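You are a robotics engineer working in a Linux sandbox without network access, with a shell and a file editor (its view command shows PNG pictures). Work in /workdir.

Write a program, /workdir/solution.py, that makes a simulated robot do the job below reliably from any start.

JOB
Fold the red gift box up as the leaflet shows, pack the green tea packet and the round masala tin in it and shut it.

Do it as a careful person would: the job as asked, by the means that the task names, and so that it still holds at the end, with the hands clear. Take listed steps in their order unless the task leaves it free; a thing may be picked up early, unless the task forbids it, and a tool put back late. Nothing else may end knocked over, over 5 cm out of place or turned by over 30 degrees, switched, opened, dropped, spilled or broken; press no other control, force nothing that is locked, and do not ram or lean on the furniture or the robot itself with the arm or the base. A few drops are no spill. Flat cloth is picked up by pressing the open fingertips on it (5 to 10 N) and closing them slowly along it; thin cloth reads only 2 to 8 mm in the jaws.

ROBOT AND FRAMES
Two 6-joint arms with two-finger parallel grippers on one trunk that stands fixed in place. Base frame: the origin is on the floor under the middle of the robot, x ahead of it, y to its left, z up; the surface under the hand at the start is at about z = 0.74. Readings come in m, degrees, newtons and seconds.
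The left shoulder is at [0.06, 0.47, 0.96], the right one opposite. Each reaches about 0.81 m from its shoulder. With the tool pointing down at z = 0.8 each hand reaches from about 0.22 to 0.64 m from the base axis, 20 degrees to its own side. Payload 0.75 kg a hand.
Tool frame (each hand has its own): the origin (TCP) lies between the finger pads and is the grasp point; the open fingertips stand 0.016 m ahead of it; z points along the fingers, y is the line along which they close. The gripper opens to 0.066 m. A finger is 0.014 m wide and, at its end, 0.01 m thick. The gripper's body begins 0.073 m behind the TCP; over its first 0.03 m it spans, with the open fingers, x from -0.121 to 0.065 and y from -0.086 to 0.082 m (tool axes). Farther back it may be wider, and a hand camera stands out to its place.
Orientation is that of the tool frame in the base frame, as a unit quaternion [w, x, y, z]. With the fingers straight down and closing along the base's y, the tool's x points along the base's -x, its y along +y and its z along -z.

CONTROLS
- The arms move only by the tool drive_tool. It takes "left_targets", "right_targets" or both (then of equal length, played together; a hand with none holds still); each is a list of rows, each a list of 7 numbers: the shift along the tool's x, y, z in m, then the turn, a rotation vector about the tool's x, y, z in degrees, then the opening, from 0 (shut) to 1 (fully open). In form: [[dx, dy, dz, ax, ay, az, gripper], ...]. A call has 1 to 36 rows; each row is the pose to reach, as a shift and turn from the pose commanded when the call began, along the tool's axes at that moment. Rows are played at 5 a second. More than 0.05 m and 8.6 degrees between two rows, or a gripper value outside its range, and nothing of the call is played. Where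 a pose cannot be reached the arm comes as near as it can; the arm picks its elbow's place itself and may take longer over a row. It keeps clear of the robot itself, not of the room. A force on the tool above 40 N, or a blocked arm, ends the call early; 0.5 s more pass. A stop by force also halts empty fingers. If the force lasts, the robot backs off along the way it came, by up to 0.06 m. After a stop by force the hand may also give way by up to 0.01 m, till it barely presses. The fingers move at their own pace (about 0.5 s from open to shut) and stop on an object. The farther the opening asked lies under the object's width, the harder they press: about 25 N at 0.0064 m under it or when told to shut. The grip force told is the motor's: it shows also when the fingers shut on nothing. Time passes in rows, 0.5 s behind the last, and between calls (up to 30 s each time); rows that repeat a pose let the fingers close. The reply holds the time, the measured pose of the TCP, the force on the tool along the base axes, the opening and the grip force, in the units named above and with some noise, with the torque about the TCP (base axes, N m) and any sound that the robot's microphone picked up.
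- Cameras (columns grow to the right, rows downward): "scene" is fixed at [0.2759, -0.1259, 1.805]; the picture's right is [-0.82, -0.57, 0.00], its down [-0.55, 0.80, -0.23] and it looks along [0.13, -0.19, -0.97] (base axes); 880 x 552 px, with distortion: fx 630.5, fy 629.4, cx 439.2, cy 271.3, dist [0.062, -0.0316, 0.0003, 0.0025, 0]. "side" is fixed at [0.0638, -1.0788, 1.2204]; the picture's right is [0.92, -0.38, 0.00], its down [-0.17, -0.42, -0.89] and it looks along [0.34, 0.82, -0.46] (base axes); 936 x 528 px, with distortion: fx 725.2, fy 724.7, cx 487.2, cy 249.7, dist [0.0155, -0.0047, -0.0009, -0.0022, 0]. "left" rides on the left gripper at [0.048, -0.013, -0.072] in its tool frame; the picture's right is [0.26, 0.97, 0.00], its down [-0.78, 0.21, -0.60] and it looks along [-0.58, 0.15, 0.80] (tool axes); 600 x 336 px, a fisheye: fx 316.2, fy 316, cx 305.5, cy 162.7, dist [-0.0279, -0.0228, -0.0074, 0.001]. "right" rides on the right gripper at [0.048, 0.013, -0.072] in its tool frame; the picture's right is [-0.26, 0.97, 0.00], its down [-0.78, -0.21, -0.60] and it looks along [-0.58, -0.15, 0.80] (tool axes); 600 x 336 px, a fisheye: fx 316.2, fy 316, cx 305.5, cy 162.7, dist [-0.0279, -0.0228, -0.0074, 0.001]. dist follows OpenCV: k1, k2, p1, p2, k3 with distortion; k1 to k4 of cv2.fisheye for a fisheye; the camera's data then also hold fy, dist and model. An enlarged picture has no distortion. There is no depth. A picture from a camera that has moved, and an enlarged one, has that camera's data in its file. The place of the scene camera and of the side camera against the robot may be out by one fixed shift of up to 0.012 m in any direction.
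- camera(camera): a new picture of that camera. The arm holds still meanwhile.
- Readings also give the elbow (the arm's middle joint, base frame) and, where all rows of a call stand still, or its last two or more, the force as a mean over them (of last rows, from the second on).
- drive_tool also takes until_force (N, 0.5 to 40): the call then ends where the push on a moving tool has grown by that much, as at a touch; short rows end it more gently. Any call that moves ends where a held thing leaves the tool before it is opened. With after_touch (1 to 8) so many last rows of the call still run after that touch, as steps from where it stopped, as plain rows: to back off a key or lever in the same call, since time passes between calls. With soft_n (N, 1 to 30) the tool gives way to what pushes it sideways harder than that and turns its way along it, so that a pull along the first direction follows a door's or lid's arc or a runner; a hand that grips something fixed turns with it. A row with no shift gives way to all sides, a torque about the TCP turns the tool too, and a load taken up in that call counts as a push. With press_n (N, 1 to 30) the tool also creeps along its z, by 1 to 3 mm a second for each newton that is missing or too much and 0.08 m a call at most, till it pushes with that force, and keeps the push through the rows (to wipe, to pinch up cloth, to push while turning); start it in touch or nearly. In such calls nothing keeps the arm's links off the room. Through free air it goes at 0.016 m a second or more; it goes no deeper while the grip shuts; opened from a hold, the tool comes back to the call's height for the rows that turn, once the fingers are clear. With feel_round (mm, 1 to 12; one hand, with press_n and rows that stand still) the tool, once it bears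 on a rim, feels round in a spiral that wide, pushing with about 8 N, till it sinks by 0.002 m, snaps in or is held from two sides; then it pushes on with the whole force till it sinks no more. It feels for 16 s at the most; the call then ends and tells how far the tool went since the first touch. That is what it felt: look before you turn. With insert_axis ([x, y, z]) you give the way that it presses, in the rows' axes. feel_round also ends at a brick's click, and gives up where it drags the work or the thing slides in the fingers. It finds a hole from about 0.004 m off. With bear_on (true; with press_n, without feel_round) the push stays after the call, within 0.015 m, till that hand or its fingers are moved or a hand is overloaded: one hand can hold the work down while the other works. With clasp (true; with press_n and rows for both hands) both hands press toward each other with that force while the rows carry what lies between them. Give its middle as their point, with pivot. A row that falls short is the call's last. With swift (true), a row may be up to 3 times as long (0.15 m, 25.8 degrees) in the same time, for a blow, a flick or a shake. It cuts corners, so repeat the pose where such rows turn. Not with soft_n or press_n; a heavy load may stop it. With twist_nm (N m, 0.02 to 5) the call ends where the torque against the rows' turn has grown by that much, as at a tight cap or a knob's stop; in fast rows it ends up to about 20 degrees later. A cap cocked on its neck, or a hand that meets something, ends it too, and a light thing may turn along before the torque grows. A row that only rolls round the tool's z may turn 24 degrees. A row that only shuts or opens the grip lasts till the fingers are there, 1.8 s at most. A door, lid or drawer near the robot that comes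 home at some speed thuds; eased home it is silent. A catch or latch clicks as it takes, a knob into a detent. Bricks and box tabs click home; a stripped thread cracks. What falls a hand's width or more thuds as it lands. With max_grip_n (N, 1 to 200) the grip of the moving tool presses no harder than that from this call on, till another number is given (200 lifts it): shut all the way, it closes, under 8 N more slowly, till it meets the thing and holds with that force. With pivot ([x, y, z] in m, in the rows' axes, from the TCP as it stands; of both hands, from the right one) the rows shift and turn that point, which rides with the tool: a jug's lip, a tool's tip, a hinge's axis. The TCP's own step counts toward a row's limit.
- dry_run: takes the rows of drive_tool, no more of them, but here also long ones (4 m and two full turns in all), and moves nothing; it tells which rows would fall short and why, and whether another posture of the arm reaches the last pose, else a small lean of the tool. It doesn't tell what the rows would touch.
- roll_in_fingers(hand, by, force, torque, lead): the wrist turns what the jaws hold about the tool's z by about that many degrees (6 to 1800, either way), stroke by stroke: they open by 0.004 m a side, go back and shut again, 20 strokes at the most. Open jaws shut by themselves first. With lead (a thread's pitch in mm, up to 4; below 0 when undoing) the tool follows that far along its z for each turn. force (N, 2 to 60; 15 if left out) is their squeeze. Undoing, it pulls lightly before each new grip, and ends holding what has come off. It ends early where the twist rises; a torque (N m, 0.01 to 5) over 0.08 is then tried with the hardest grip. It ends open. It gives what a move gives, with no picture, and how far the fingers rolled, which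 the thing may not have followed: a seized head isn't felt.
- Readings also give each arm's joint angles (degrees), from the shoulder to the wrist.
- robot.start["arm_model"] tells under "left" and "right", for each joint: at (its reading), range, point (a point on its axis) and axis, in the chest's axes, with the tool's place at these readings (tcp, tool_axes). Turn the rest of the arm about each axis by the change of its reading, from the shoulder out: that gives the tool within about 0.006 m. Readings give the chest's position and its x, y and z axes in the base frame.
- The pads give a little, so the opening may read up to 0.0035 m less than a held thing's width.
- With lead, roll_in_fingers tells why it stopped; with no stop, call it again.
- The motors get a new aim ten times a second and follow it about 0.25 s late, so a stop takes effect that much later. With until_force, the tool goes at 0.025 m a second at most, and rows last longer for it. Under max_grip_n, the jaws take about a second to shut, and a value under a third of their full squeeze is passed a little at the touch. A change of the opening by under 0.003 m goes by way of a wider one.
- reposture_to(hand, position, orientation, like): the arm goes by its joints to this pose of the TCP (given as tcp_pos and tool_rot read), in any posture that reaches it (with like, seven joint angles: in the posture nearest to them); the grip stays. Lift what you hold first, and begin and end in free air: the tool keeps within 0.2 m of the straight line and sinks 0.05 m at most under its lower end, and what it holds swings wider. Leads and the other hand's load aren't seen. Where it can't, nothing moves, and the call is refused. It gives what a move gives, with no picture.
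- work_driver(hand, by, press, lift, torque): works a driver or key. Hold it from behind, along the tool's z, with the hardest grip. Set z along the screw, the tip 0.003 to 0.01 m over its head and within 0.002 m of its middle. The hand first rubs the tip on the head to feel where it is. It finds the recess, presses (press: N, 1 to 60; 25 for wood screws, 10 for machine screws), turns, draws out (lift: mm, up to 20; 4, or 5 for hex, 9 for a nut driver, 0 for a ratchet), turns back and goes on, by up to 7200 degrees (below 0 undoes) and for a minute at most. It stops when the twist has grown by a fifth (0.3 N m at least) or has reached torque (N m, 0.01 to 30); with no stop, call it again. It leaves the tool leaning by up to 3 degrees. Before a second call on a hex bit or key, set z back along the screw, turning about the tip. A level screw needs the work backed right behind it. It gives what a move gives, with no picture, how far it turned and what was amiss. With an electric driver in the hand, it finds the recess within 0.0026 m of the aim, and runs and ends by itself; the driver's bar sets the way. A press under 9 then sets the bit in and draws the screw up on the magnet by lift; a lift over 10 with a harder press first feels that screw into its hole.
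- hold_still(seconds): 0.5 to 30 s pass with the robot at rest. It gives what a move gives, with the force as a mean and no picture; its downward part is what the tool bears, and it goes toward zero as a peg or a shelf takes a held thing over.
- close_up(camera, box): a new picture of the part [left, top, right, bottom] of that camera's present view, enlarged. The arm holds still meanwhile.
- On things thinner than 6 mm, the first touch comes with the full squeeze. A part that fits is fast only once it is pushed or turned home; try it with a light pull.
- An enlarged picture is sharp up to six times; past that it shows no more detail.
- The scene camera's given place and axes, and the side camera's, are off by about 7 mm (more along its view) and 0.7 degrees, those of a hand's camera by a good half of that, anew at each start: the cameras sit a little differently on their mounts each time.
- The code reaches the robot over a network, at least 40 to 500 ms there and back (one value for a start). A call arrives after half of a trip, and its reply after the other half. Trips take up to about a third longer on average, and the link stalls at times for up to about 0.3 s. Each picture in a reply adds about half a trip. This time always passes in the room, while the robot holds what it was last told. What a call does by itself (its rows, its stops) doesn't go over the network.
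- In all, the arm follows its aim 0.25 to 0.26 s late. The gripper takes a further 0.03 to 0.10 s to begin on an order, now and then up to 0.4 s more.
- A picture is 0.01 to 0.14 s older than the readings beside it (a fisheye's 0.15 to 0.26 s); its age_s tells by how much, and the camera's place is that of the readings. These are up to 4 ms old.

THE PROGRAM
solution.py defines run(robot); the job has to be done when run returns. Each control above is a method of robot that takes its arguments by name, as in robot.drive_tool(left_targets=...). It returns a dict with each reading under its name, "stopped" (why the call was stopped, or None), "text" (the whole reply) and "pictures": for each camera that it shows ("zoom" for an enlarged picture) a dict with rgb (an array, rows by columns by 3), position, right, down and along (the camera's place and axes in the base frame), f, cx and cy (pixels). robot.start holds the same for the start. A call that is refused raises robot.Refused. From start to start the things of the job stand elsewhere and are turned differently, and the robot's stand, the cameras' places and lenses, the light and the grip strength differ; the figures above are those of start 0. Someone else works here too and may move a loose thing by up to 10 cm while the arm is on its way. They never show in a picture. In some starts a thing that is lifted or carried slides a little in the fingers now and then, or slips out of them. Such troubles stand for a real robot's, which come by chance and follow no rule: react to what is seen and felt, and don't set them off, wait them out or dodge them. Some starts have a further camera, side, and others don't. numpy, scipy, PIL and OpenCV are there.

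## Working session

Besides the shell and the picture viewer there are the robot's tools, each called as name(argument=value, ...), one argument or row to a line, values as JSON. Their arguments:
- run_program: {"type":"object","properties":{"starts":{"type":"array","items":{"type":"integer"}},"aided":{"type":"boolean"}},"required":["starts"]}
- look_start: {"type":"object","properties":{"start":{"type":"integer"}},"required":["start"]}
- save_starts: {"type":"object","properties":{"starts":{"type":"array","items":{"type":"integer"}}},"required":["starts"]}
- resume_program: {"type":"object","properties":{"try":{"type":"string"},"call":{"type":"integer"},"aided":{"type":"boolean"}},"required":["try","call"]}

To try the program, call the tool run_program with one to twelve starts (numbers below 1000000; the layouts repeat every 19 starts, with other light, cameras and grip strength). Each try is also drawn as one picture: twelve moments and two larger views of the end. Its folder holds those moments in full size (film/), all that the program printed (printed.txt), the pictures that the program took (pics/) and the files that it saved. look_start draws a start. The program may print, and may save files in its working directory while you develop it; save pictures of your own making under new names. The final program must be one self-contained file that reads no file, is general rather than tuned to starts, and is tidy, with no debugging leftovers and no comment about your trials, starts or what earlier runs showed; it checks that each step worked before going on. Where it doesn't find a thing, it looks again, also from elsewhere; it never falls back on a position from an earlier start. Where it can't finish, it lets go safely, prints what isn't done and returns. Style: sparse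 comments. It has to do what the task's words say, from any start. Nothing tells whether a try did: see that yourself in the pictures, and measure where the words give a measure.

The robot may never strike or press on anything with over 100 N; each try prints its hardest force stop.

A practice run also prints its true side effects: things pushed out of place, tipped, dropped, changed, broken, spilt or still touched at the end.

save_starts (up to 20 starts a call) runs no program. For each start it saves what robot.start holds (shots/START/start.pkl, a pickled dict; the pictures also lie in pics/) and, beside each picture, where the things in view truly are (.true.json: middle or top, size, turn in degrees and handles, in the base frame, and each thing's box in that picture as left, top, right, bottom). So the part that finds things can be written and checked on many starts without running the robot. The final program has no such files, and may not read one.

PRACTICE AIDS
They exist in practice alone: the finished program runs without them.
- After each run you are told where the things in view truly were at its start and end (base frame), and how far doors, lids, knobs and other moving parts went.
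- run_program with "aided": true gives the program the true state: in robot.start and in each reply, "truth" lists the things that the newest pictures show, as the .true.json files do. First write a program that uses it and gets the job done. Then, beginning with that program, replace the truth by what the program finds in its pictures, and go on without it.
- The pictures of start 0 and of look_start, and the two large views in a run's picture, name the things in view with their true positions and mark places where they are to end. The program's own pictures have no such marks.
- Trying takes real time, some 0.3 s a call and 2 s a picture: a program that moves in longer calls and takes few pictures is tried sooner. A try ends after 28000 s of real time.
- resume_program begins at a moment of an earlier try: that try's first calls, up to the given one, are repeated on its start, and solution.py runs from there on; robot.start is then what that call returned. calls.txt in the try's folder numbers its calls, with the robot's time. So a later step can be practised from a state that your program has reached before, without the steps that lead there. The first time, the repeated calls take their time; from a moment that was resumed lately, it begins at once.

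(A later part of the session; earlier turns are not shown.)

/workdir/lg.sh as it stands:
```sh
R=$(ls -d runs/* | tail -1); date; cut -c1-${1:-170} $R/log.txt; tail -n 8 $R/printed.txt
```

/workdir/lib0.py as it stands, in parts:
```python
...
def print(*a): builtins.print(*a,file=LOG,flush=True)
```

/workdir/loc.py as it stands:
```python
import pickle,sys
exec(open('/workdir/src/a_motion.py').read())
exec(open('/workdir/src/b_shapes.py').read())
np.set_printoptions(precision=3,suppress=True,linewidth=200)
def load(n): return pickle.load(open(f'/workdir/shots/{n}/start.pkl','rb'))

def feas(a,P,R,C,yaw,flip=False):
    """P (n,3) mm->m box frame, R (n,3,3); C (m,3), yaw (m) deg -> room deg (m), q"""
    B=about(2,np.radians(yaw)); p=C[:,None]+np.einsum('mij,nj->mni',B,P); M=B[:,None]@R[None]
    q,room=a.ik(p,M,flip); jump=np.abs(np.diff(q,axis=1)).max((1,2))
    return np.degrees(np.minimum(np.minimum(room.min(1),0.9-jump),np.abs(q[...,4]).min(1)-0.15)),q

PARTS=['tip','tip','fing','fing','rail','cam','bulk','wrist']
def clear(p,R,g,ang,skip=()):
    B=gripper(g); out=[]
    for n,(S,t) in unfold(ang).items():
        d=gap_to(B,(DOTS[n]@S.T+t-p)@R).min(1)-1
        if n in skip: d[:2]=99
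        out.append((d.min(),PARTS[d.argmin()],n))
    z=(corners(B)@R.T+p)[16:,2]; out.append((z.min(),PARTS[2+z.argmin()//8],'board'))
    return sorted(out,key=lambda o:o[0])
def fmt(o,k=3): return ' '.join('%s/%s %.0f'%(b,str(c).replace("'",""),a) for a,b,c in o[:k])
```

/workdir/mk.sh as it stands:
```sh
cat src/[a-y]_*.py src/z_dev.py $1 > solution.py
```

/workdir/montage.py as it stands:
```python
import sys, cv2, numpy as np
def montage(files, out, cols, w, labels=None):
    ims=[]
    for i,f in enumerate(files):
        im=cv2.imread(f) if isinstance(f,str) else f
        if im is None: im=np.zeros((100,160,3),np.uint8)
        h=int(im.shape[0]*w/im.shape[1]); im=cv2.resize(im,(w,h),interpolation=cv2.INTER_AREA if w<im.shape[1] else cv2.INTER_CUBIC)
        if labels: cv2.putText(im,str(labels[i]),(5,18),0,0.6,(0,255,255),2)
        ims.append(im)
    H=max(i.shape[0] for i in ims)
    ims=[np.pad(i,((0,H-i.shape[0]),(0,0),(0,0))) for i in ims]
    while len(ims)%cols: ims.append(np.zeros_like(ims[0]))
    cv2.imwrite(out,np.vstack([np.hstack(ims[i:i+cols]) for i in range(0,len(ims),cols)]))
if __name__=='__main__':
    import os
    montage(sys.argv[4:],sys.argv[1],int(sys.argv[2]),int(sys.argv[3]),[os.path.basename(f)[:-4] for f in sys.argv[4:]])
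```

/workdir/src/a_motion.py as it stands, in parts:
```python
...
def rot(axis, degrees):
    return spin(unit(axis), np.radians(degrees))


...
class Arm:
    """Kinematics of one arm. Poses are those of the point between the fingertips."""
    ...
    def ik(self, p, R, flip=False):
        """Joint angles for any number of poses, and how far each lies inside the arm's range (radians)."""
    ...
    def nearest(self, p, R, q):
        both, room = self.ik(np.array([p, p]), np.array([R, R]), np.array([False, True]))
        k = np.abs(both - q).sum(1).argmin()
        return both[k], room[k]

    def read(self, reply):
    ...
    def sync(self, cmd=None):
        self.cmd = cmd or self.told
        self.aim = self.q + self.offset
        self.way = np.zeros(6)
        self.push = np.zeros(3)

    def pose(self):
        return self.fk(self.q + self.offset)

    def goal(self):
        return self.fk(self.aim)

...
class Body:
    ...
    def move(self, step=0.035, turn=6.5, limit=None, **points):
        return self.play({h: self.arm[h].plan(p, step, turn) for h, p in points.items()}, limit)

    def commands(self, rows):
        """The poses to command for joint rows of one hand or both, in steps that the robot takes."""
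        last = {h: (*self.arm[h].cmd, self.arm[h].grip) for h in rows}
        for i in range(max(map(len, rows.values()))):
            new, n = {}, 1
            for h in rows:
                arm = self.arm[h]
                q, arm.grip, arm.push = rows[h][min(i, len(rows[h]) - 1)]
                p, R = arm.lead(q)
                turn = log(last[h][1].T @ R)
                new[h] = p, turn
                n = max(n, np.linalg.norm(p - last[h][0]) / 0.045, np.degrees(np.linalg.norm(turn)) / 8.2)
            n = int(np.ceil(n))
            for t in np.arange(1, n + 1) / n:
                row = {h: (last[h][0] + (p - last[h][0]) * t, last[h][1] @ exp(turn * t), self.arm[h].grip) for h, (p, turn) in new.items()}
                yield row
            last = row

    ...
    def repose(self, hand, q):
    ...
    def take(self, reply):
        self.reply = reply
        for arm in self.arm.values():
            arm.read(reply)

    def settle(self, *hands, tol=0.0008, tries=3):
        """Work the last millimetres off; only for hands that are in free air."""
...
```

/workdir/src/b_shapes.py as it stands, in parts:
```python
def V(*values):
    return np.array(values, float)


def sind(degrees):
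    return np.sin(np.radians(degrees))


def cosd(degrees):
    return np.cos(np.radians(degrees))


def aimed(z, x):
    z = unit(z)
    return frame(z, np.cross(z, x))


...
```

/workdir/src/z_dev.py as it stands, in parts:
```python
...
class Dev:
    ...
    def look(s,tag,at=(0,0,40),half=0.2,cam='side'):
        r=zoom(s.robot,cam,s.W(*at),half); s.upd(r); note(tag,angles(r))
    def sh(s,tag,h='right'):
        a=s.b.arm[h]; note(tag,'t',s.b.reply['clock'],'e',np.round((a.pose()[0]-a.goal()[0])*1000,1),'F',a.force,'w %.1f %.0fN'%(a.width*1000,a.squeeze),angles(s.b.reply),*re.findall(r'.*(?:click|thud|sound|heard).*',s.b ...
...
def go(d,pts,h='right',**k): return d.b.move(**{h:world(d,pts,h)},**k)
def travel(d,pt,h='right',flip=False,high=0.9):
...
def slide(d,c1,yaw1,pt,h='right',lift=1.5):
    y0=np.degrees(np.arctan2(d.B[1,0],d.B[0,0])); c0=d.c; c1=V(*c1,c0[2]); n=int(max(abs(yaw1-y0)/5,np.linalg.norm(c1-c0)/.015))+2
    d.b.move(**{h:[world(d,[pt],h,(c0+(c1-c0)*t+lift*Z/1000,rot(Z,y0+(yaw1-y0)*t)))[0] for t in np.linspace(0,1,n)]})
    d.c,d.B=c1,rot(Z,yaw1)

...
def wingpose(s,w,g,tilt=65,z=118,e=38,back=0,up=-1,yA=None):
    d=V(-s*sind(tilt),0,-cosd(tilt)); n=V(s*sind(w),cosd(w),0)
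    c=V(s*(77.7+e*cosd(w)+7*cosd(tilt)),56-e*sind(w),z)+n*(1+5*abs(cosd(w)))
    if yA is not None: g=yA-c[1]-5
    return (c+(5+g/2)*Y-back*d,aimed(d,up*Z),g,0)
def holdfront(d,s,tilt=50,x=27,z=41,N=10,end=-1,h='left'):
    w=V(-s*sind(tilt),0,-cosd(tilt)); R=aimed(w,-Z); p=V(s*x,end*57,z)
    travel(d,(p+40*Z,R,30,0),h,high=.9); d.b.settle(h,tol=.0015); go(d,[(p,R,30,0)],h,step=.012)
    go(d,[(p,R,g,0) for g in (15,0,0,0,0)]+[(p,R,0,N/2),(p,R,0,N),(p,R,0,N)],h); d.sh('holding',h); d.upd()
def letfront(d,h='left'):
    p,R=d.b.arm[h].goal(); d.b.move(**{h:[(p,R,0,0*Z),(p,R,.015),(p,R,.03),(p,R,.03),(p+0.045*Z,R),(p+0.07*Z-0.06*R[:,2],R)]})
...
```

View /workdir/v/m.png

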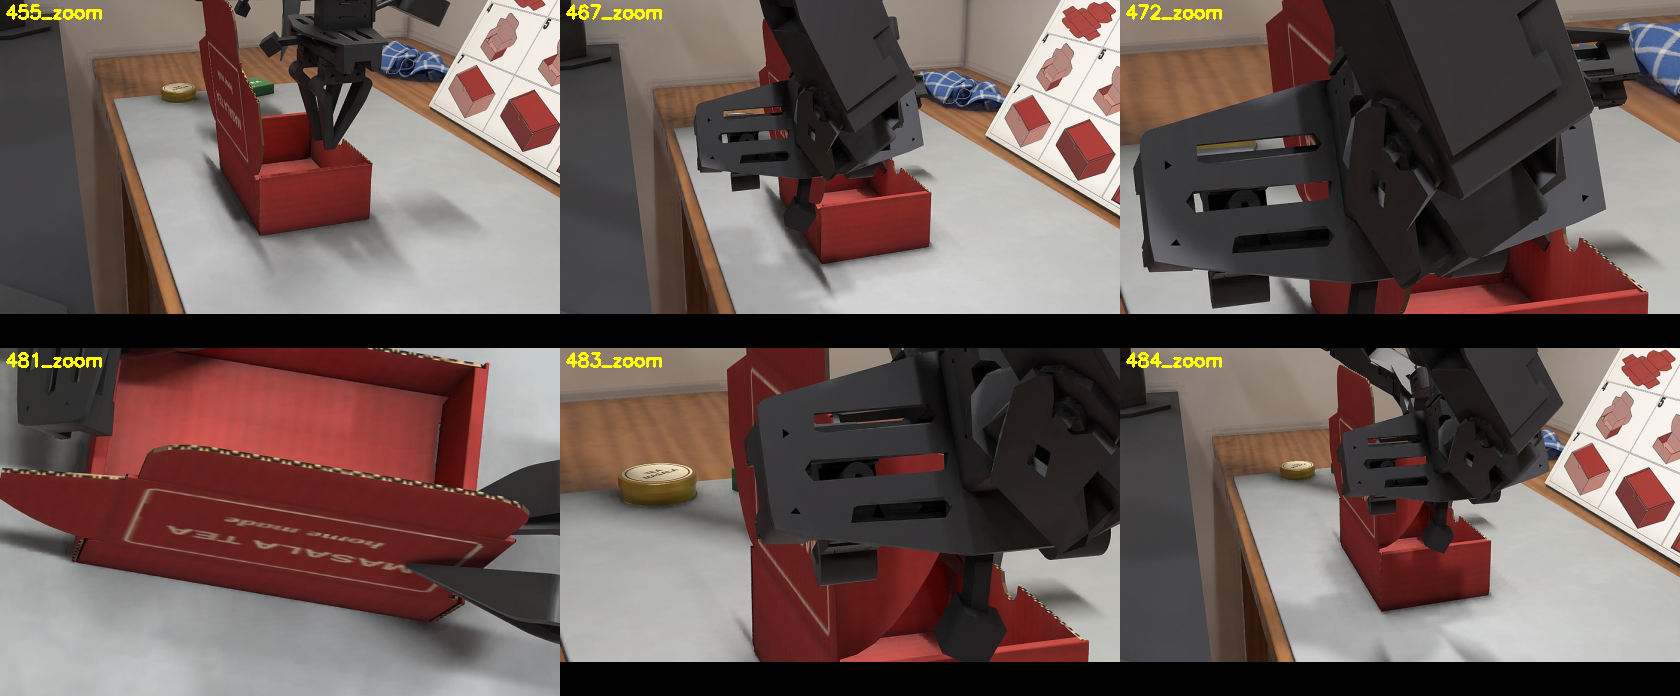

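```bash
cd /workdir
cat >> src/z_dev.py <<'E'
def lidframe(lid,bw=88):
    u=V(0,cosd(bw),sind(bw)); l=V(0,cosd(bw+lid),sind(bw+lid)); return V(0,56,1)+58*u+109*l, bw+lid
def dirn(a): return V(0,cosd(a),sind(a))
def tuckpinch(th,g,lid=0,r=30,x=0,back=0,N=0,sx=-1):
    c,a=lidframe(lid); t=dirn(a+th)
    return (c+x*X+(r+back)*t,aimed(-t,sx*X),g,-N*dirn(a))
def vgrip(lid,th,r=27,lean=0,gap=1,x=0,back=0,sx=-1):
    """tool axis leans by lean from the lid's plane, so that it points over the crease; B's inner corner on the tuck at r"""
    c,a=lidframe(lid); w=-dirn(a-lean); m=dirn(a-lean+90)
    B=c+r*dirn(a+th)+dirn(a+th-90)
    if lean>0:
        n=dirn(a-90); g=(gap+1-(B-c)@n)/(-m@n)
    else: g=(B-c)@m+1+gap
    return (B-m*g/2+x*X-back*w,aimed(w,sx*X),g,0)
E
cat > t8.py <<'E'
from loc import *
exec("def wingpose"+open('src/z_dev.py').read().split("def wingpose")[1])
st=load(16); a=Arm(st,'right'); l=Arm(st,'left')
print(np.degrees(a.limits).round())
def F(W,c,yaw,arm=a):
    P=np.array([w[0] for w in W])/1000; R=np.array([w[1] for w in W])
    return [int(feas(arm,P,R,np.array([c]),np.array([yaw]),f)[0][0]) for f in (False,True)]
for yaw in (89,30,-30,-60,-100,150,210,260,300):
    B=rot(Z,yaw); print(yaw,np.degrees(a.ik(V(.39,-.14,.746)+B@V(-83.6,-25,30)/1000,B@aimed(-Z,Y))[0]).round())
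ang={'front':88,'back':88,**{(n,k):90 for n in ('front ear','back ear','outer','rim','inner','wing') for k in (1,-1)}}
for yaw in (-100,-75,-50,-25):
  for sx in (1,-1):
    T1=[tuckpinch(th,0,sx=sx) for th in range(0,91,10)]
    C=[vgrip(lid,112,lean=le,sx=sx) for lid,le in ((0,0),(15,8),(30,15),(45,20),(60,25),(72,30))]
    print(yaw,sx,F(T1,(.39,-.14,.746),yaw),F(C,(.39,-.14,.746),yaw),F([wingpose(1,w,50,60) for w in range(-20,150,20)],(.39,-.14,.746),yaw))
for th in (70,80,90): w=tuckpinch(th,2); print(th,fmt(clear(*w[:3],{**ang,'tuck':th},skip=['tuck']),4))
for lid,le in ((0,0),(30,15),(60,25),(72,30),(78,30)):
    w=vgrip(lid,112,lean=le); print(lid,w[0].round(),round(w[2]),fmt(clear(*w[:3],{**ang,'tuck':112,'lid':lid}),5))
E
python3 t8.py
```

```text
[[-174.  174.]
 [-103.   69.]
 [   3.  177.]
 [-174.  174.]
 [-104.  125.]
 [-174.  174.]]
89 [ 35.  31. 100.   0.  49.  36.]
30 [ 45.  24. 113.   0.  43. 105.]
-30 [ 55.  30. 101.   0.  49. 175.]
-60 [  56.   37.   88.    0.   55. -154.]
-100 [  52.   46.   71.    0.   63. -118.]
150 [ 37.  45.  73.   0.  62. -23.]
210 [ 45.  52.  59.   0.  69. -75.]
260 [  52.   46.   71.    0.   63. -118.]
300 [  56.   37.   88.    0.   55. -154.]
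-100 1 [33, -300] [32, -302] [34, 42]
-100 -1 [-293, -300] [-288, -302] [34, 42]
-75 1 [21, -303] [19, -304] [23, 23]
-75 -1 [-278, -303] [-278, -304] [23, 23]
-50 1 [-64, -307] [-65, -307] [-19, -19]
-50 -1 [-192, -307] [-191, -307] [-19, -19]
-25 1 [-264, -305] [-263, -305] [-91, -91]
-25 -1 [7, -305] [6, -305] [-91, -91]
70 fing/tuck 9 tip/lid 29 fing/(wing, 1) 64 fing/(wing, -1) 67
80 fing/tuck 9 tip/lid 29 rail/front 51 fing/(wing, 1) 60
90 fing/tuck 9 rail/front 27 tip/lid 29 fing/(wing, 1) 59
0 [  0.  50. 159.] 27 tip/tuck 1 tip/lid 1 fing/(wing, 1) 63 fing/(wing, -1) 67 tip/back 99
30 [  0.   3. 138.] 28 tip/lid 2 tip/tuck 2 fing/(wing, 1) 61 fing/(wing, -1) 65 tip/front 82
60 [  0. -27.  99.] 30 tip/tuck 2 tip/lid 3 tip/front 27 fing/(wing, 1) 61 cam/(wing, -1) 64
72 [  0. -32.  79.] 32 tip/lid 1 tip/tuck 2 tip/front 7 fing/(wing, 1) 61 tip/base 61
78 [  0. -34.  70.] 32 tip/lid 1 tip/tuck 2 tip/front 2 tip/base 49 fing/(wing, 1) 61
```

```bash
cd /workdir && tail -2 runs/058_start16/calls.txt; cat > e43.py <<'E'
def run(robot):
    d=Dev(robot,('right',)); b=d.b; a=d.r; s=-1
    b.take(robot.drive_tool(left_targets=[[0,0,0,0,0,0,g] for g in (.2,.45,.45,.45)])); d.l.sync(); d.l.grip=.03
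    b.repose('left',d.l.nearest(d.l.pose()[0]+V(0,0,.07),d.l.pose()[1],d.l.q)[0])
    p,L=d.l.goal(); b.move(left=[(p+V(-.05,.2,.08),L)])
    d.look('0',(0,0,40),.3)
    R=aimed(-Z,Y); G=lambda z,g,N=0: (V(s*83.6,-26,z),R,g,N)
    travel(d,G(80,26),high=1.0); b.settle('right',tol=.0015); go(d,[G(30,26),G(30,8),G(30,0),G(30,0),G(30,0),G(30,0)],limit=15); d.sh('grip')
    slide(d,(.41,-.14),272,G(30,0),lift=3); d.sh('turned')
    go(d,[G(30,g) for g in (0,12,26,26)]+[G(85,26)],limit=200); d.look('1',(0,0,60),.3,cam='scene')
    s=1
    W=lambda w,g=50,**k: wingpose(s,w,g,60,z=112,**k)
    travel(d,W(-20,back=40),high=1.03)
    holdfront(d,-1); d.look('held',(0,0,80),.3)
    b.settle('right',tol=.0015); go(d,[W(-20)],step=.015)
    go(d,[W(w) for w in range(0,111,11)]+[W(122,yA=66),W(135,yA=60),W(146,yA=57),W(158,yA=57),W(158,yA=57)],step=.008); d.sh(158)
    b.take(robot.hold_still(seconds=5))
    go(d,[W(135,yA=60),W(110),W(90),W(75),W(75,back=50)],step=.012); d.sh('free')
    letfront(d); p,L=d.l.goal(); b.move(left=[(p+V(0,.15,.05),L)]); d.look('end',(0,40,130),.15,cam='scene')
    T=lambda th,g,**k: tuckpinch(th,g,sx=1,**k)
    travel(d,T(0,30,back=45),high=1.03); b.settle('right',tol=.002); go(d,[T(0,30)],step=.015); d.look('round',(0,40,150),.2)
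    go(d,[T(0,g) for g in (15,0,0,0)]+[T(0,0,N=4)]); d.sh('shut')
    for ths in ((10,20,30),(40,50,60),(70,80,88)):
        go(d,[T(t,0,N=4) for t in ths]); d.sh(ths[-1])
    d.look('bent',(0,40,130),.2); b.take(robot.hold_still(seconds=4))
    go(d,[T(t,0,N=2) for t in (78,68,58,48)]+[T(48,g) for g in (8,20,26)]+[T(48,26,back=45)]); d.look('tuck',(0,40,130),.2)
E
sh mk.sh e43.py
```

```text
415 665.4 s close_up
416 665.8 s close_up
```

resume_program(
  try="058_start16",
  call=416,
  aided=true,
)

```text
start 16: the program ran to its end; ended at 759 s after 47 calls; force stops 0; side effects: none; picture: runs/059_start16/film.png
truly, at the start (base frame, m): red gift box middle [0.384, -0.132, 0.747], turned -90.0 degrees; green tea packet middle [0.448, 0.246, 0.754], turned 20.0 degrees; red gift box inside top [0.388, -0.132, 0.748], turned -90.0 degrees; round masala tin middle [0.346, 0.259, 0.754], turned 31.0 degrees; red gift box front wall middle [0.299, -0.132, 0.747], turned to 0.0 degrees (shut 90.0, open 0.0); red gift box right front ear middle [0.301, -0.24, 0.747], turned to -0.0 degrees (shut 90.0, open 0.0); red gift box left front ear middle [0.301, -0.024, 0.747], turned to -0.0 degrees (shut 90.0, open 0.0); red gift box left inner wall middle [0.384, 0.045, 0.747], turned to -0.0 degrees (shut 90.0, open 0.0); red gift box right outer wall middle [0.384, -0.247, 0.747], turned to 0.0 degrees (shut 90.0, open 0.0); red gift box left outer wall middle [0.384, -0.017, 0.747], turned to 0.0 degrees (shut 90.0, open 0.0); grey work board middle [0.457, -0.132, 0.743], turned -90.0 degrees; red gift box back wall middle [0.469, -0.132, 0.747], turned to -0.0 degrees (shut 90.0, open 0.0); red gift box left wall top middle [0.384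, 0.014, 0.747], turned to -0.0 degrees (shut 90.0, open 0.0); red gift box right wall top middle [0.384, -0.278, 0.747], turned to -0.0 degrees (shut 90.0, open 0.0); red gift box right back ear middle [0.467, -0.24, 0.747], turned to 0.0 degrees (shut 90.0, open 0.0); red gift box left back ear middle [0.467, -0.024, 0.747], turned to 0.0 degrees (shut 90.0, open 0.0)
truly, at the end (base frame, m): red gift box middle [0.436, -0.138, 0.747], turned -90.0 degrees; green tea packet middle [0.448, 0.247, 0.754], turned 19.0 degrees; red gift box inside top [0.44, -0.138, 0.748], turned -90.0 degrees; round masala tin middle [0.346, 0.26, 0.754], turned 31.0 degrees; red gift box tuck flap middle [0.47, -0.138, 0.932], turned to 46.7 degrees (shut 90.0, open 0.0); red gift box lid middle [0.49, -0.138, 0.86], turned to 1.0 degrees (shut 90.0, open 0.0); red gift box left lid wing middle [0.468, -0.06, 0.861], turned to 90.2 degrees (shut 90.0, open 0.0); red gift box right lid wing middle [0.469, -0.215, 0.861], turned to 91.7 degrees (shut 90.0, open 0.0); red gift box left wall top middle [0.435, -0.054, 0.805], turned to 91.4 degrees (shut 90.0, open 0.0); red gift box right wall top middle [0.436, -0.222, 0.805], turned to 96.3 degrees (shut 90.0, open 0.0); red gift box front wall middle [0.38, -0.138, 0.776], turned to 89.6 degrees (shut 90.0, open 0.0); red gift box back wall middle [0.492, -0.138, 0.776], turned to 90.4 degrees (shut 90.0, open 0.0); red gift box left inner wall middle [0.435, -0.057, 0.776], turned to 88.6 degrees (shut 90.0, open 0.0); red gift box right inner wall middle [0.436, -0.219, 0.776], turned to 82.9 degrees (shut 90.0, open 0.0); red gift box left outer wall middle [0.435, -0.052, 0.776], turned to 89.6 degrees (shut 90.0, open 0.0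); red gift box right outer wall middle [0.436, -0.224, 0.776], turned to 89.6 degrees (shut 90.0, open 0.0)
truly, parts that move: red gift box front wall turns from 90 (shut) to 0 (open) degrees: 0 at the start, 0 to 90.7 on the way, 89.6 at the end; red gift box right front ear turns from 90 (shut) to 0 (open) degrees: -0 at the start, -0 to 89.5 on the way, 89.5 at the end; red gift box left front ear turns from 90 (shut) to 0 (open) degrees: -0 at the start, -0 to 89.5 on the way, 89.5 at the end; red gift box left inner wall turns from 90 (shut) to 0 (open) degrees: -0 at the start, -0 to 88.8 on the way, 88.6 at the end; red gift box right outer wall turns from 90 (shut) to 0 (open) degrees: 0 at the start, 0 to 89.6 on the way, 89.6 at the end; red gift box left outer wall turns from 90 (shut) to 0 (open) degrees: 0 at the start, 0 to 89.8 on the way, 89.6 at the end; red gift box back wall turns from 90 (shut) to 0 (open) degrees: -0 at the start, -0 to 90.5 on the way, 90.4 at the end; red gift box left wall top turns from 90 (shut) to 0 (open) degrees: -0 at the start, -0 to 91.7 on the way, 91.4 at the end
```

```bash
cd /workdir && sh lg.sh 220; R=$(ls -d runs/* | tail -1); tail -1 $R/calls.txt; python3 montage.py v/m.png 3 560 $(ls $R/pics/*zoom.png | tail -6)
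```

```text
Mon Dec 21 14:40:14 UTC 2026
0 bw=90 fw=91 lbe=90 lfe=90 liw=89 llw=91 low=90 lwt=91 rwt=96 box [0.39, -0.126, 0.747] yaw 89.0 tilt 0
grip t 683.8 e [-1.3 -1.5 -1.7] F [-1.9 -2.3  2.7] w 6.2 17N bw=90 fw=91 lbe=90 lfe=90 liw=89 llw=83 low=90 lwt=92 rfe=90 riw=83 box [0.388, -0.128, 0.747] yaw 89.0 tilt 0
turned t 692.8 e [ 1.8 -0.1  0.4] F [ 7.3  9.  -3.1] w 6.2 17N bw=90 fw=91 lbe=90 lfe=90 liw=89 llw=82 low=90 lwt=92 rfe=90 riw=83 box [0.414, -0.14, 0.752] yaw -88.0 tilt 0
1 bw=90 fw=91 lbe=90 lfe=90 liw=89 llw=82 low=90 lwt=92 rwt=96 box [0.414, -0.14, 0.747] yaw -88.0 tilt 0
holding t 712.6 e [-0.4 -0.9  1.3] F [-0.8  2.  13.1] w 1.8 34N bw=90 fw=90 lbe=90 lfe=90 liw=89 llw=90 low=90 lwt=92 rfe=90 box [0.413, -0.141, 0.748] yaw -88.0 tilt 1
held bw=90 fw=90 lbe=90 lfe=90 liw=89 llw=90 low=90 lwt=92 rfe=90 box [0.413, -0.141, 0.748] yaw -88.0 tilt 1
158 t 720.0 e [ 2.5 -3.8 -0.1] F [-6.9 -3.1  2.5] w 15.1 0N fw=90 lbe=90 lfe=90 liw=89 low=90 lwt=92 l=-2 rbe=90 riw=83 rlw=156 rwt=96 box [0.414, -0.141, 0.747] yaw -88.0 tilt 0
free t 728.4 e [0.7 0.5 0.9] F [ 1.9  0.8 -3.8] w 50.0 0N bw=90 fw=90 lbe=90 lfe=90 liw=89 llw=90 low=90 lwt=92 rfe=90 rlw=92 rwt=96 box [0.414, -0.141, 0.747] yaw -88.0 tilt 0
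end bw=90 fw=90 llw=90 rbe=90 rfe=90 riw=83 rlw=92 row=90 rwt=96 box [0.414, -0.141, 0.747] yaw -88.0 tilt 0
round bw=90 lbe=90 liw=89 llw=90 lwt=92 rbe=90 riw=83 rlw=92 row=90 rwt=96 box [0.414, -0.141, 0.747] yaw -88.0 tilt 0
shut t 744.4 e [ 0.5 -1.7  1.3] F [10.3  8.5  3.7] w 0.6 33N bw=90 lbe=90 liw=89 llw=90 lwt=92 rbe=90 riw=83 rlw=92 row=90 rwt=96 box [0.416, -0.14, 0.749] yaw -88.0 tilt 2
30 t 746.3 e [-2.5 -0.1  0.6] F [5.  4.9 2.8] w 0.6 33N bw=90 fw=90 liw=89 llw=90 lwt=92 l=5 rbe=90 riw=83 rlw=92 row=90 rwt=96 tf=25 box [0.421, -0.137, 0.75] yaw -89.0 tilt 3
60 t 748.2 e [ 0.4 -1.  -0.2] F [ 0.3 -0.1  6.5] w 0.7 33N bw=90 fw=90 liw=89 llw=90 lwt=91 l=5 rbe=90 riw=83 rlw=92 row=90 rwt=96 tf=56 box [0.422, -0.137, 0.751] yaw -89.0 tilt 4
88 t 750.1 e [ 1.4 -1.4  0.1] F [1.4 1.5 7. ] w 0.7 33N bw=90 fw=90 liw=89 llw=90 lwt=91 l=5 rfe=90 riw=83 rlw=92 row=90 rwt=96 tf=84 box [0.423, -0.137, 0.751] yaw -89.0 tilt 4
bent bw=90 fw=90 liw=89 llw=90 lwt=91 l=5 rfe=90 riw=83 rlw=92 row=90 rwt=96 tf=84 box [0.423, -0.137, 0.751] yaw -89.0 tilt 4
tuck bw=90 fw=90 liw=89 llw=90 low=90 lwt=91 riw=83 rlw=92 row=90 rwt=96 tf=47 box [0.436, -0.138, 0.747] yaw -90.0 tilt 0
463 758.8 s close_up
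```

View /workdir/v/m.png

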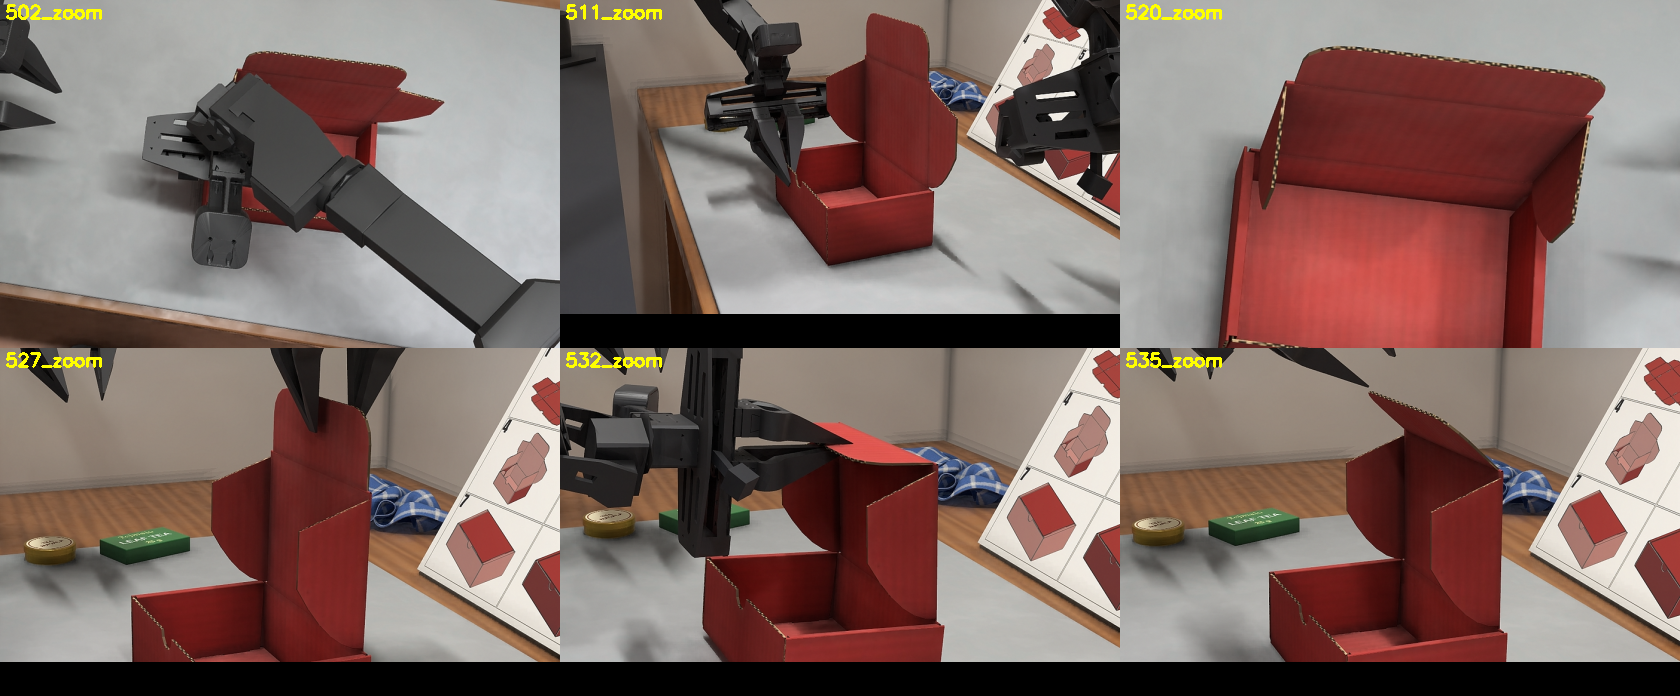

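```bash
cd /workdir
sed -i 's/def lidframe(lid,bw=88)/def lidframe(lid,bw=90)/' src/z_dev.py; cat > e44.py <<'E'
def run(robot):
    d=Dev(robot); b=d.b; a=d.r
    d.look('0',(0,20,110),.25)
    P=lambda lid,th,**k: vgrip(lid,th,sx=1,**k)
    travel(d,P(0,47,r=40,gap=12,back=35),high=1.0); b.settle('right',tol=.0015)
    go(d,[P(0,47,r=40,gap=12,back=5)],step=.012)
    for th,r,gap in ((60,36,12),(75,33,12),(90,30,10),(102,28,6),(114,27,1)):
        go(d,[P(0,th,r=r,gap=gap)],step=.005); d.sh(th)
    d.look('V',(0,20,110),.25)
    for lid,le in ((12,5),(24,10),(36,15),(48,20),(58,25),(66,28),(74,30)):
        go(d,[P(lid,114,lean=le)],step=.008,turn=4); d.sh('lid %d'%lid)
    d.look('in',(0,0,70),.2)
    p,R,g,_=P(74,114,lean=30)
    go(d,[(p-R[:,1]*np.sign(R[1,1])*6,R,g+12,0),(p-R[:,2]*40,R,g+20,0)],step=.008); d.sh('free'); d.look('free',(0,0,70),.2)
    R=aimed(-Z,X)
    go(d,[(V(0,-38,125),R,0,0)])
    for z in (100,85,75,68,63):
        go(d,[(V(0,-40,z),R,0,0)],step=.006); d.sh('z %d'%z)
    go(d,[(V(0,-40,60),R,0,6)]*2); d.sh('press'); b.take(robot.hold_still(seconds=4))
    go(d,[(V(0,-40,61),R,0,0),(V(0,-40,120),R,0,0)],step=.01); d.sh('up'); b.take(robot.hold_still(seconds=5)); d.look('end',(0,0,60),.2)
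E
sh mk.sh e44.py
```

```text
(no output)
```

resume_program(
  try="059_start16",
  call=463,
  aided=true,
)

```text
start 16: the program ran to its end; ended at 810 s after 34 calls; force stops 0; side effects: none; picture: runs/060_start16/film.png
truly, at the start (base frame, m): red gift box middle [0.384, -0.132, 0.747], turned -90.0 degrees; green tea packet middle [0.448, 0.246, 0.754], turned 20.0 degrees; red gift box inside top [0.388, -0.132, 0.748], turned -90.0 degrees; round masala tin middle [0.346, 0.259, 0.754], turned 31.0 degrees; red gift box front wall middle [0.299, -0.132, 0.747], turned to 0.0 degrees (shut 90.0, open 0.0); red gift box right front ear middle [0.301, -0.24, 0.747], turned to -0.0 degrees (shut 90.0, open 0.0); red gift box left front ear middle [0.301, -0.024, 0.747], turned to -0.0 degrees (shut 90.0, open 0.0); red gift box left inner wall middle [0.384, 0.045, 0.747], turned to -0.0 degrees (shut 90.0, open 0.0); red gift box right outer wall middle [0.384, -0.247, 0.747], turned to 0.0 degrees (shut 90.0, open 0.0); red gift box left outer wall middle [0.384, -0.017, 0.747], turned to 0.0 degrees (shut 90.0, open 0.0); grey work board middle [0.457, -0.132, 0.743], turned -90.0 degrees; red gift box back wall middle [0.469, -0.132, 0.747], turned to -0.0 degrees (shut 90.0, open 0.0); red gift box left wall top middle [0.384, 0.014, 0.747], turned to -0.0 degrees (shut 90.0, open 0.0); red gift box right wall top middle [0.384, -0.278, 0.747], turned to -0.0 degrees (shut 90.0, open 0.0); red gift box right back ear middle [0.467, -0.24, 0.747], turned to 0.0 degrees (shut 90.0, open 0.0); red gift box left back ear middle [0.467, -0.024, 0.747], turned to 0.0 degrees (shut 90.0, open 0.0)
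truly, at the end (base frame, m): red gift box middle [0.518, -0.137, 0.747], turned -95.0 degrees; green tea packet middle [0.448, 0.247, 0.754], turned 19.0 degrees; red gift box inside top [0.522, -0.138, 0.748], turned -95.0 degrees; round masala tin middle [0.346, 0.26, 0.754], turned 31.0 degrees; red gift box tuck flap middle [0.473, -0.133, 0.876], turned to 62.7 degrees (shut 90.0, open 0.0); red gift box lid middle [0.535, -0.139, 0.844], turned to 43.9 degrees (shut 90.0, open 0.0); red gift box front wall middle [0.462, -0.132, 0.776], turned to 89.4 degrees (shut 90.0, open 0.0); red gift box right lid wing middle [0.512, -0.214, 0.83], turned to 91.5 degrees (shut 90.0, open 0.0); red gift box left lid wing middle [0.526, -0.061, 0.83], turned to 91.1 degrees (shut 90.0, open 0.0); grey work board middle [0.458, -0.131, 0.743], turned -90.0 degrees; red gift box right wall top middle [0.511, -0.221, 0.805], turned to 96.2 degrees (shut 90.0, open 0.0); red gift box left wall top middle [0.526, -0.054, 0.805], turned to 91.1 degrees (shut 90.0, open 0.0); red gift box right front ear middle [0.479, -0.218, 0.775], turned to 89.5 degrees (shut 90.0, open 0.0); red gift box left inner wall middle [0.526, -0.057, 0.776], turned to 88.4 degrees (shut 90.0, open 0.0); red gift box right inner wall middle [0.511, -0.218, 0.776], turned to 83.0 degrees (shut 90.0, open 0.0); red gift box right outer wall middle [0.51, -0.223, 0.776], turned to 89.6 degrees (shut 90.0, open 0.0)
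truly, parts that move: red gift box front wall turns from 90 (shut) to 0 (open) degrees: 0 at the start, 0 to 90.7 on the way, 89.4 at the end; red gift box right front ear turns from 90 (shut) to 0 (open) degrees: -0 at the start, -0 to 89.5 on the way, 89.5 at the end; red gift box left front ear turns from 90 (shut) to 0 (open) degrees: -0 at the start, -0 to -0 on the way, -0 at the end; red gift box left inner wall turns from 90 (shut) to 0 (open) degrees: -0 at the start, -0 to 88.8 on the way, 88.4 at the end; red gift box right outer wall turns from 90 (shut) to 0 (open) degrees: 0 at the start, 0 to 89.6 on the way, 89.6 at the end; red gift box left outer wall turns from 90 (shut) to 0 (open) degrees: 0 at the start, 0 to 89.8 on the way, 89.5 at the end; red gift box back wall turns from 90 (shut) to 0 (open) degrees: -0 at the start, -0 to 90.5 on the way, 90.4 at the end; red gift box left wall top turns from 90 (shut) to 0 (open) degrees: -0 at the start, -0 to 91.7 on the way, 91.1 at the end
```

```bash
cd /workdir && sh lg.sh 220 | sed -E 's/ (l|r)(be|fe|iw|ow|wt)=[0-9]+//g'; R=$(ls -d runs/* | tail -1); tail -1 $R/calls.txt; python3 montage.py v/m.png 3 560 $(ls $R/pics/*zoom.png | tail -5)
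```

```text
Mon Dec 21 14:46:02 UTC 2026
0 bw=90 fw=89 llw=91 rlw=92 tf=46 box [0.436, -0.137, 0.747] yaw -90.0 tilt 0
60 t 768.7 e [0.8 0.1 2.4] F [6.  4.  0.5] w 43.8 0N bw=90 llw=91 l=2 rlw=92 tf=59 box [0.436, -0.137, 0.747] yaw -90.0 tilt 0
75 t 769.9 e [0.4 1.6 6. ] F [ 3.8  2.3 -0.8] w 43.8 0N bw=90 llw=91 l=3 rlw=92 tf=67 box [0.439, -0.136, 0.747] yaw -90.0 tilt 0
90 t 771.5 e [-1.2  1.6  1.9] F [2.7 1.5 4.5] w 41.4 0N bw=90 llw=91 l=4 rlw=92 tf=87 box [0.439, -0.136, 0.748] yaw -90.0 tilt 1
102 t 773.1 e [-0.5  2.3  5.3] F [7.7 5.4 3.4] w 34.5 0N bw=90 fw=89 llw=91 l=4 rlw=92 tf=92 box [0.44, -0.135, 0.749] yaw -90.0 tilt 2
114 t 774.2 e [-0.1  2.2  7.8] F [8.3 5.8 3.8] w 27.8 2N bw=90 fw=89 llw=91 l=4 rlw=92 tf=99 box [0.44, -0.135, 0.749] yaw -90.0 tilt 2
V bw=90 fw=89 llw=91 l=4 rlw=92 tf=99 box [0.44, -0.135, 0.749] yaw -90.0 tilt 2
lid 12 t 775.8 e [ 1.8 -0.2  5.3] F [7.2 5.2 2.4] w 27.2 0N bw=90 fw=89 llw=91 l=8 rlw=92 tf=106 box [0.44, -0.135, 0.747] yaw -90.0 tilt 0
lid 24 t 777.1 e [3.5 0.4 6.5] F [7.1 5.3 3.4] w 27.7 1N bw=90 fw=89 llw=91 l=18 rlw=92 tf=109 box [0.44, -0.134, 0.747] yaw -90.0 tilt 0
lid 36 t 778.4 e [1.9 1.8 6.2] F [4.6 5.2 1.5] w 28.1 2N bw=90 fw=89 llw=91 l=31 rlw=92 tf=110 box [0.441, -0.133, 0.747] yaw -90.0 tilt 0
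lid 48 t 780.2 e [0.3 1.7 3.8] F [ 3.9  6.1 -1.1] w 43.5 0N bw=90 fw=89 llw=91 l=45 rlw=92 tf=102 box [0.443, -0.132, 0.747] yaw -90.0 tilt 0
lid 58 t 782.0 e [0.2 1.1 0.1] F [1.  1.2 2.2] w 30.6 1N fw=89 llw=91 l=59 rlw=92 tf=93 box [0.453, -0.132, 0.747] yaw -90.0 tilt 0
lid 66 t 783.1 e [-0.3  0.8  0.5] F [1.3 1.2 3.3] w 30.0 1N fw=89 llw=91 l=67 rlw=92 tf=89 box [0.454, -0.132, 0.747] yaw -91.0 tilt 0
lid 74 t 784.8 e [0.4 0.2 0. ] F [1.6 1.  2.7] w 31.3 0N fw=89 llw=91 l=74 rlw=92 tf=82 box [0.458, -0.133, 0.747] yaw -91.0 tilt 0
in fw=89 llw=91 l=74 rlw=92 tf=82 box [0.458, -0.133, 0.747] yaw -91.0 tilt 0
free t 787.9 e [ 1.  -0.6  0.9] F [ 3.1  4.7 -3.5] w 51.6 0N fw=89 llw=91 l=48 rlw=92 tf=65 box [0.471, -0.133, 0.747] yaw -92.0 tilt 0
free fw=89 llw=91 l=48 rlw=92 tf=65 box [0.471, -0.133, 0.747] yaw -92.0 tilt 0
z 100 t 791.9 e [0.4 0.6 1. ] F [1.2 0.9 3.1] w 0.1 26N fw=89 llw=91 l=55 rlw=92 tf=68 box [0.511, -0.137, 0.747] yaw -93.0 tilt 0
z 85 t 793.2 e [-0.2  0.9  1. ] F [0.9 0.5 1.8] w 0.1 26N fw=89 llw=91 l=61 rlw=92 tf=70 box [0.513, -0.137, 0.747] yaw -93.0 tilt 0
z 75 t 794.3 e [-0.4  1.1  0.4] F [1.7 1.4 3.4] w 0.1 26N fw=89 llw=91 l=65 rlw=92 tf=72 box [0.514, -0.137, 0.747] yaw -93.0 tilt 0
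z 68 t 795.4 e [-0.5  0.9  0.3] F [1.6 0.3 3.4] w 0.1 26N fw=89 llw=91 l=68 rlw=92 tf=72 box [0.514, -0.137, 0.747] yaw -93.0 tilt 0
z 63 t 796.3 e [-0.7  0.9  1.3] F [0.3 0.4 3.4] w 0.1 25N fw=89 llw=91 l=70 rlw=92 tf=72 box [0.514, -0.137, 0.747] yaw -93.0 tilt 0
press t 797.4 e [-3.9 -0.6 -7.3] F [-0.5 -0.1  3. ] w 0.1 26N fw=89 llw=91 l=73 rlw=92 tf=72 box [0.514, -0.137, 0.747] yaw -93.0 tilt 0
up t 804.2 e [-1.3  2.4  0.8] F [-0.9 -0.5 -3.8] w 0.1 26N fw=89 llw=91 l=44 rlw=92 tf=63 box [0.518, -0.137, 0.747] yaw -95.0 tilt 0
end fw=89 llw=91 l=44 rlw=92 tf=63 box [0.518, -0.137, 0.747] yaw -95.0 tilt 0
497 810.1 s close_up
```

View /workdir/v/m.png

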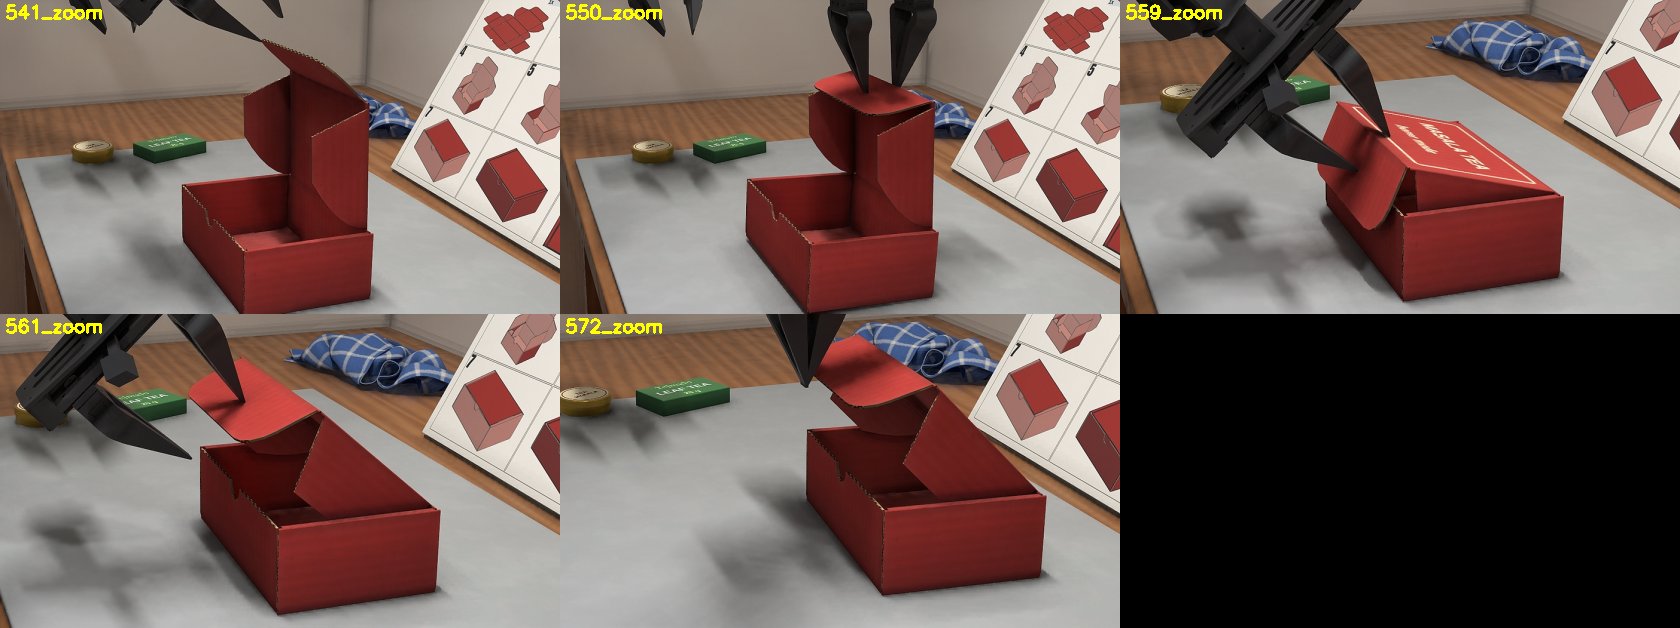

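```bash
cd /workdir
python3 - <<'E'
s=open('src/a_motion.py').read()
s=s.replace('''                q, arm.grip, arm.push = rows[h][min(i, len(rows[h]) - 1)]
''','''                q, grip, arm.push = rows[h][min(i, len(rows[h]) - 1)]
                # The jaws make a change of under 3 mm by way of a wider opening.
                if abs(grip - arm.grip) > 0.0031:
                    arm.grip = grip if grip > 0.0031 else 0.0
''')
open('src/a_motion.py','w').write(s)
E
cat > e44.py <<'E'
def run(robot):
    d=Dev(robot); b=d.b; a=d.r
    d.look('0',(0,20,110),.25)
    P=lambda lid,th,**k: vgrip(lid,th,sx=1,**k)
    travel(d,P(0,47,r=40,gap=12,back=35),high=1.0); b.settle('right',tol=.0015)
    go(d,[P(0,47,r=40,gap=12,back=5)],step=.012)
    go(d,[P(0,th,r=r,gap=gap) for th,r,gap in ((60,36,12),(75,33,12),(90,30,12),(105,29,10))],step=.005); d.sh(105); b.settle('right',tol=.0015); d.sh(105)
    go(d,[P(0,th,r=r,gap=gap) for th,r,gap in ((118,28,5),(133,28,0))],step=.005); d.sh(133)
    d.look('V',(0,20,110),.25); g=a.grip*1000
    def A(lid,lean,g,ra):
        c,al=lidframe(lid); w=-dirn(al-lean); m=dirn(al-lean+90)
        return (c-ra*dirn(al)+dirn(al-90)+m*g/2,aimed(w,X),g,0)
    for lid,le,ra in ((15,5,20),(30,11,22),(45,17,24),(58,23,25),(70,28,26)):
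        go(d,[A(lid,le,g,ra)],step=.008,turn=4); d.sh('lid %d'%lid)
    d.look('in',(0,0,70),.2)
    for lid,le,g,ra in ((71,45,g+6,27),(72,60,40,28),(74,74,54,28),(80,80,54,28),(86,86,54,28),(90,90,54,28)):
        go(d,[A(lid,le,g,ra)],step=.008,turn=4); d.sh('lid %d'%lid)
    p,R,g,_=A(90,90,54,28)
    go(d,[(p,R,g,5)]*2); d.sh('press'); d.look('',(0,0,70),.2); b.take(robot.hold_still(seconds=4))
    go(d,[(p,R,g,0),(p+60*Z,R,g,0)],step=.01); d.sh('up'); b.take(robot.hold_still(seconds=10)); d.look('end',(0,0,60),.2)
E
sh mk.sh e44.py
```

```text
(no output)
```

resume_program(
  try="059_start16",
  call=463,
  aided=true,
)

```text
start 16: the program ran to its end; ended at 809 s after 31 calls; force stops 0; side effects: none; picture: runs/061_start16/film.png
truly, at the start (base frame, m): red gift box middle [0.384, -0.132, 0.747], turned -90.0 degrees; green tea packet middle [0.448, 0.246, 0.754], turned 20.0 degrees; red gift box inside top [0.388, -0.132, 0.748], turned -90.0 degrees; round masala tin middle [0.346, 0.259, 0.754], turned 31.0 degrees; red gift box front wall middle [0.299, -0.132, 0.747], turned to 0.0 degrees (shut 90.0, open 0.0); red gift box right front ear middle [0.301, -0.24, 0.747], turned to -0.0 degrees (shut 90.0, open 0.0); red gift box left front ear middle [0.301, -0.024, 0.747], turned to -0.0 degrees (shut 90.0, open 0.0); red gift box left inner wall middle [0.384, 0.045, 0.747], turned to -0.0 degrees (shut 90.0, open 0.0); red gift box right outer wall middle [0.384, -0.247, 0.747], turned to 0.0 degrees (shut 90.0, open 0.0); red gift box left outer wall middle [0.384, -0.017, 0.747], turned to 0.0 degrees (shut 90.0, open 0.0); grey work board middle [0.457, -0.132, 0.743], turned -90.0 degrees; red gift box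 back wall middle [0.469, -0.132, 0.747], turned to -0.0 degrees (shut 90.0, open 0.0); red gift box left wall top middle [0.384, 0.014, 0.747], turned to -0.0 degrees (shut 90.0, open 0.0); red gift box right wall top middle [0.384, -0.278, 0.747], turned to -0.0 degrees (shut 90.0, open 0.0); red gift box right back ear middle [0.467, -0.24, 0.747], turned to 0.0 degrees (shut 90.0, open 0.0); red gift box left back ear middle [0.467, -0.024, 0.747], turned to 0.0 degrees (shut 90.0, open 0.0)
truly, at the end (base frame, m): red gift box middle [0.394, -0.134, 0.747], turned -91.0 degrees; green tea packet middle [0.448, 0.247, 0.754], turned 19.0 degrees; round masala tin middle [0.346, 0.26, 0.754], turned 31.0 degrees; red gift box lid middle [0.395, -0.134, 0.812], turned to 82.5 degrees (shut 90.0, open 0.0); red gift box tuck flap middle [0.341, -0.133, 0.792], turned to 96.0 degrees (shut 90.0, open 0.0); red gift box front wall middle [0.338, -0.133, 0.776], turned to 89.4 degrees (shut 90.0, open 0.0); red gift box left wall top middle [0.396, -0.05, 0.805], turned to 91.2 degrees (shut 90.0, open 0.0); red gift box right wall top middle [0.393, -0.218, 0.805], turned to 96.3 degrees (shut 90.0, open 0.0); red gift box left lid wing middle [0.393, -0.057, 0.79], turned to 91.1 degrees (shut 90.0, open 0.0); red gift box right lid wing middle [0.39, -0.211, 0.79], turned to 91.5 degrees (shut 90.0, open 0.0); red gift box left inner wall middle [0.396, -0.053, 0.776], turned to 88.5 degrees (shut 90.0, open 0.0); red gift box right front ear middle [0.361, -0.217, 0.775], turned to 89.5 degrees (shut 90.0, open 0.0); red gift box right inner wall middle [0.393, -0.215, 0.776], turned to 83.0 degrees (shut 90.0, open 0.0); red gift box left outer wall middle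 [0.396, -0.048, 0.776], turned to 89.5 degrees (shut 90.0, open 0.0); red gift box back wall middle [0.45, -0.135, 0.776], turned to 90.6 degrees (shut 90.0, open 0.0); red gift box right outer wall middle [0.393, -0.22, 0.776], turned to 89.6 degrees (shut 90.0, open 0.0)
truly, parts that move: red gift box front wall turns from 90 (shut) to 0 (open) degrees: 0 at the start, 0 to 89.4 on the way, 89.4 at the end; red gift box right front ear turns from 90 (shut) to 0 (open) degrees: -0 at the start, -0 to 89.5 on the way, 89.5 at the end; red gift box left front ear turns from 90 (shut) to 0 (open) degrees: -0 at the start, -0 to -0 on the way, -0 at the end; red gift box left inner wall turns from 90 (shut) to 0 (open) degrees: -0 at the start, -0 to 88.6 on the way, 88.5 at the end; red gift box right outer wall turns from 90 (shut) to 0 (open) degrees: 0 at the start, 0 to 89.6 on the way, 89.6 at the end; red gift box left outer wall turns from 90 (shut) to 0 (open) degrees: 0 at the start, 0 to 89.6 on the way, 89.5 at the end; red gift box back wall turns from 90 (shut) to 0 (open) degrees: -0 at the start, -0 to 90.6 on the way, 90.6 at the end; red gift box left wall top turns from 90 (shut) to 0 (open) degrees: -0 at the start, -0 to 91.4 on the way, 91.2 at the end
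```

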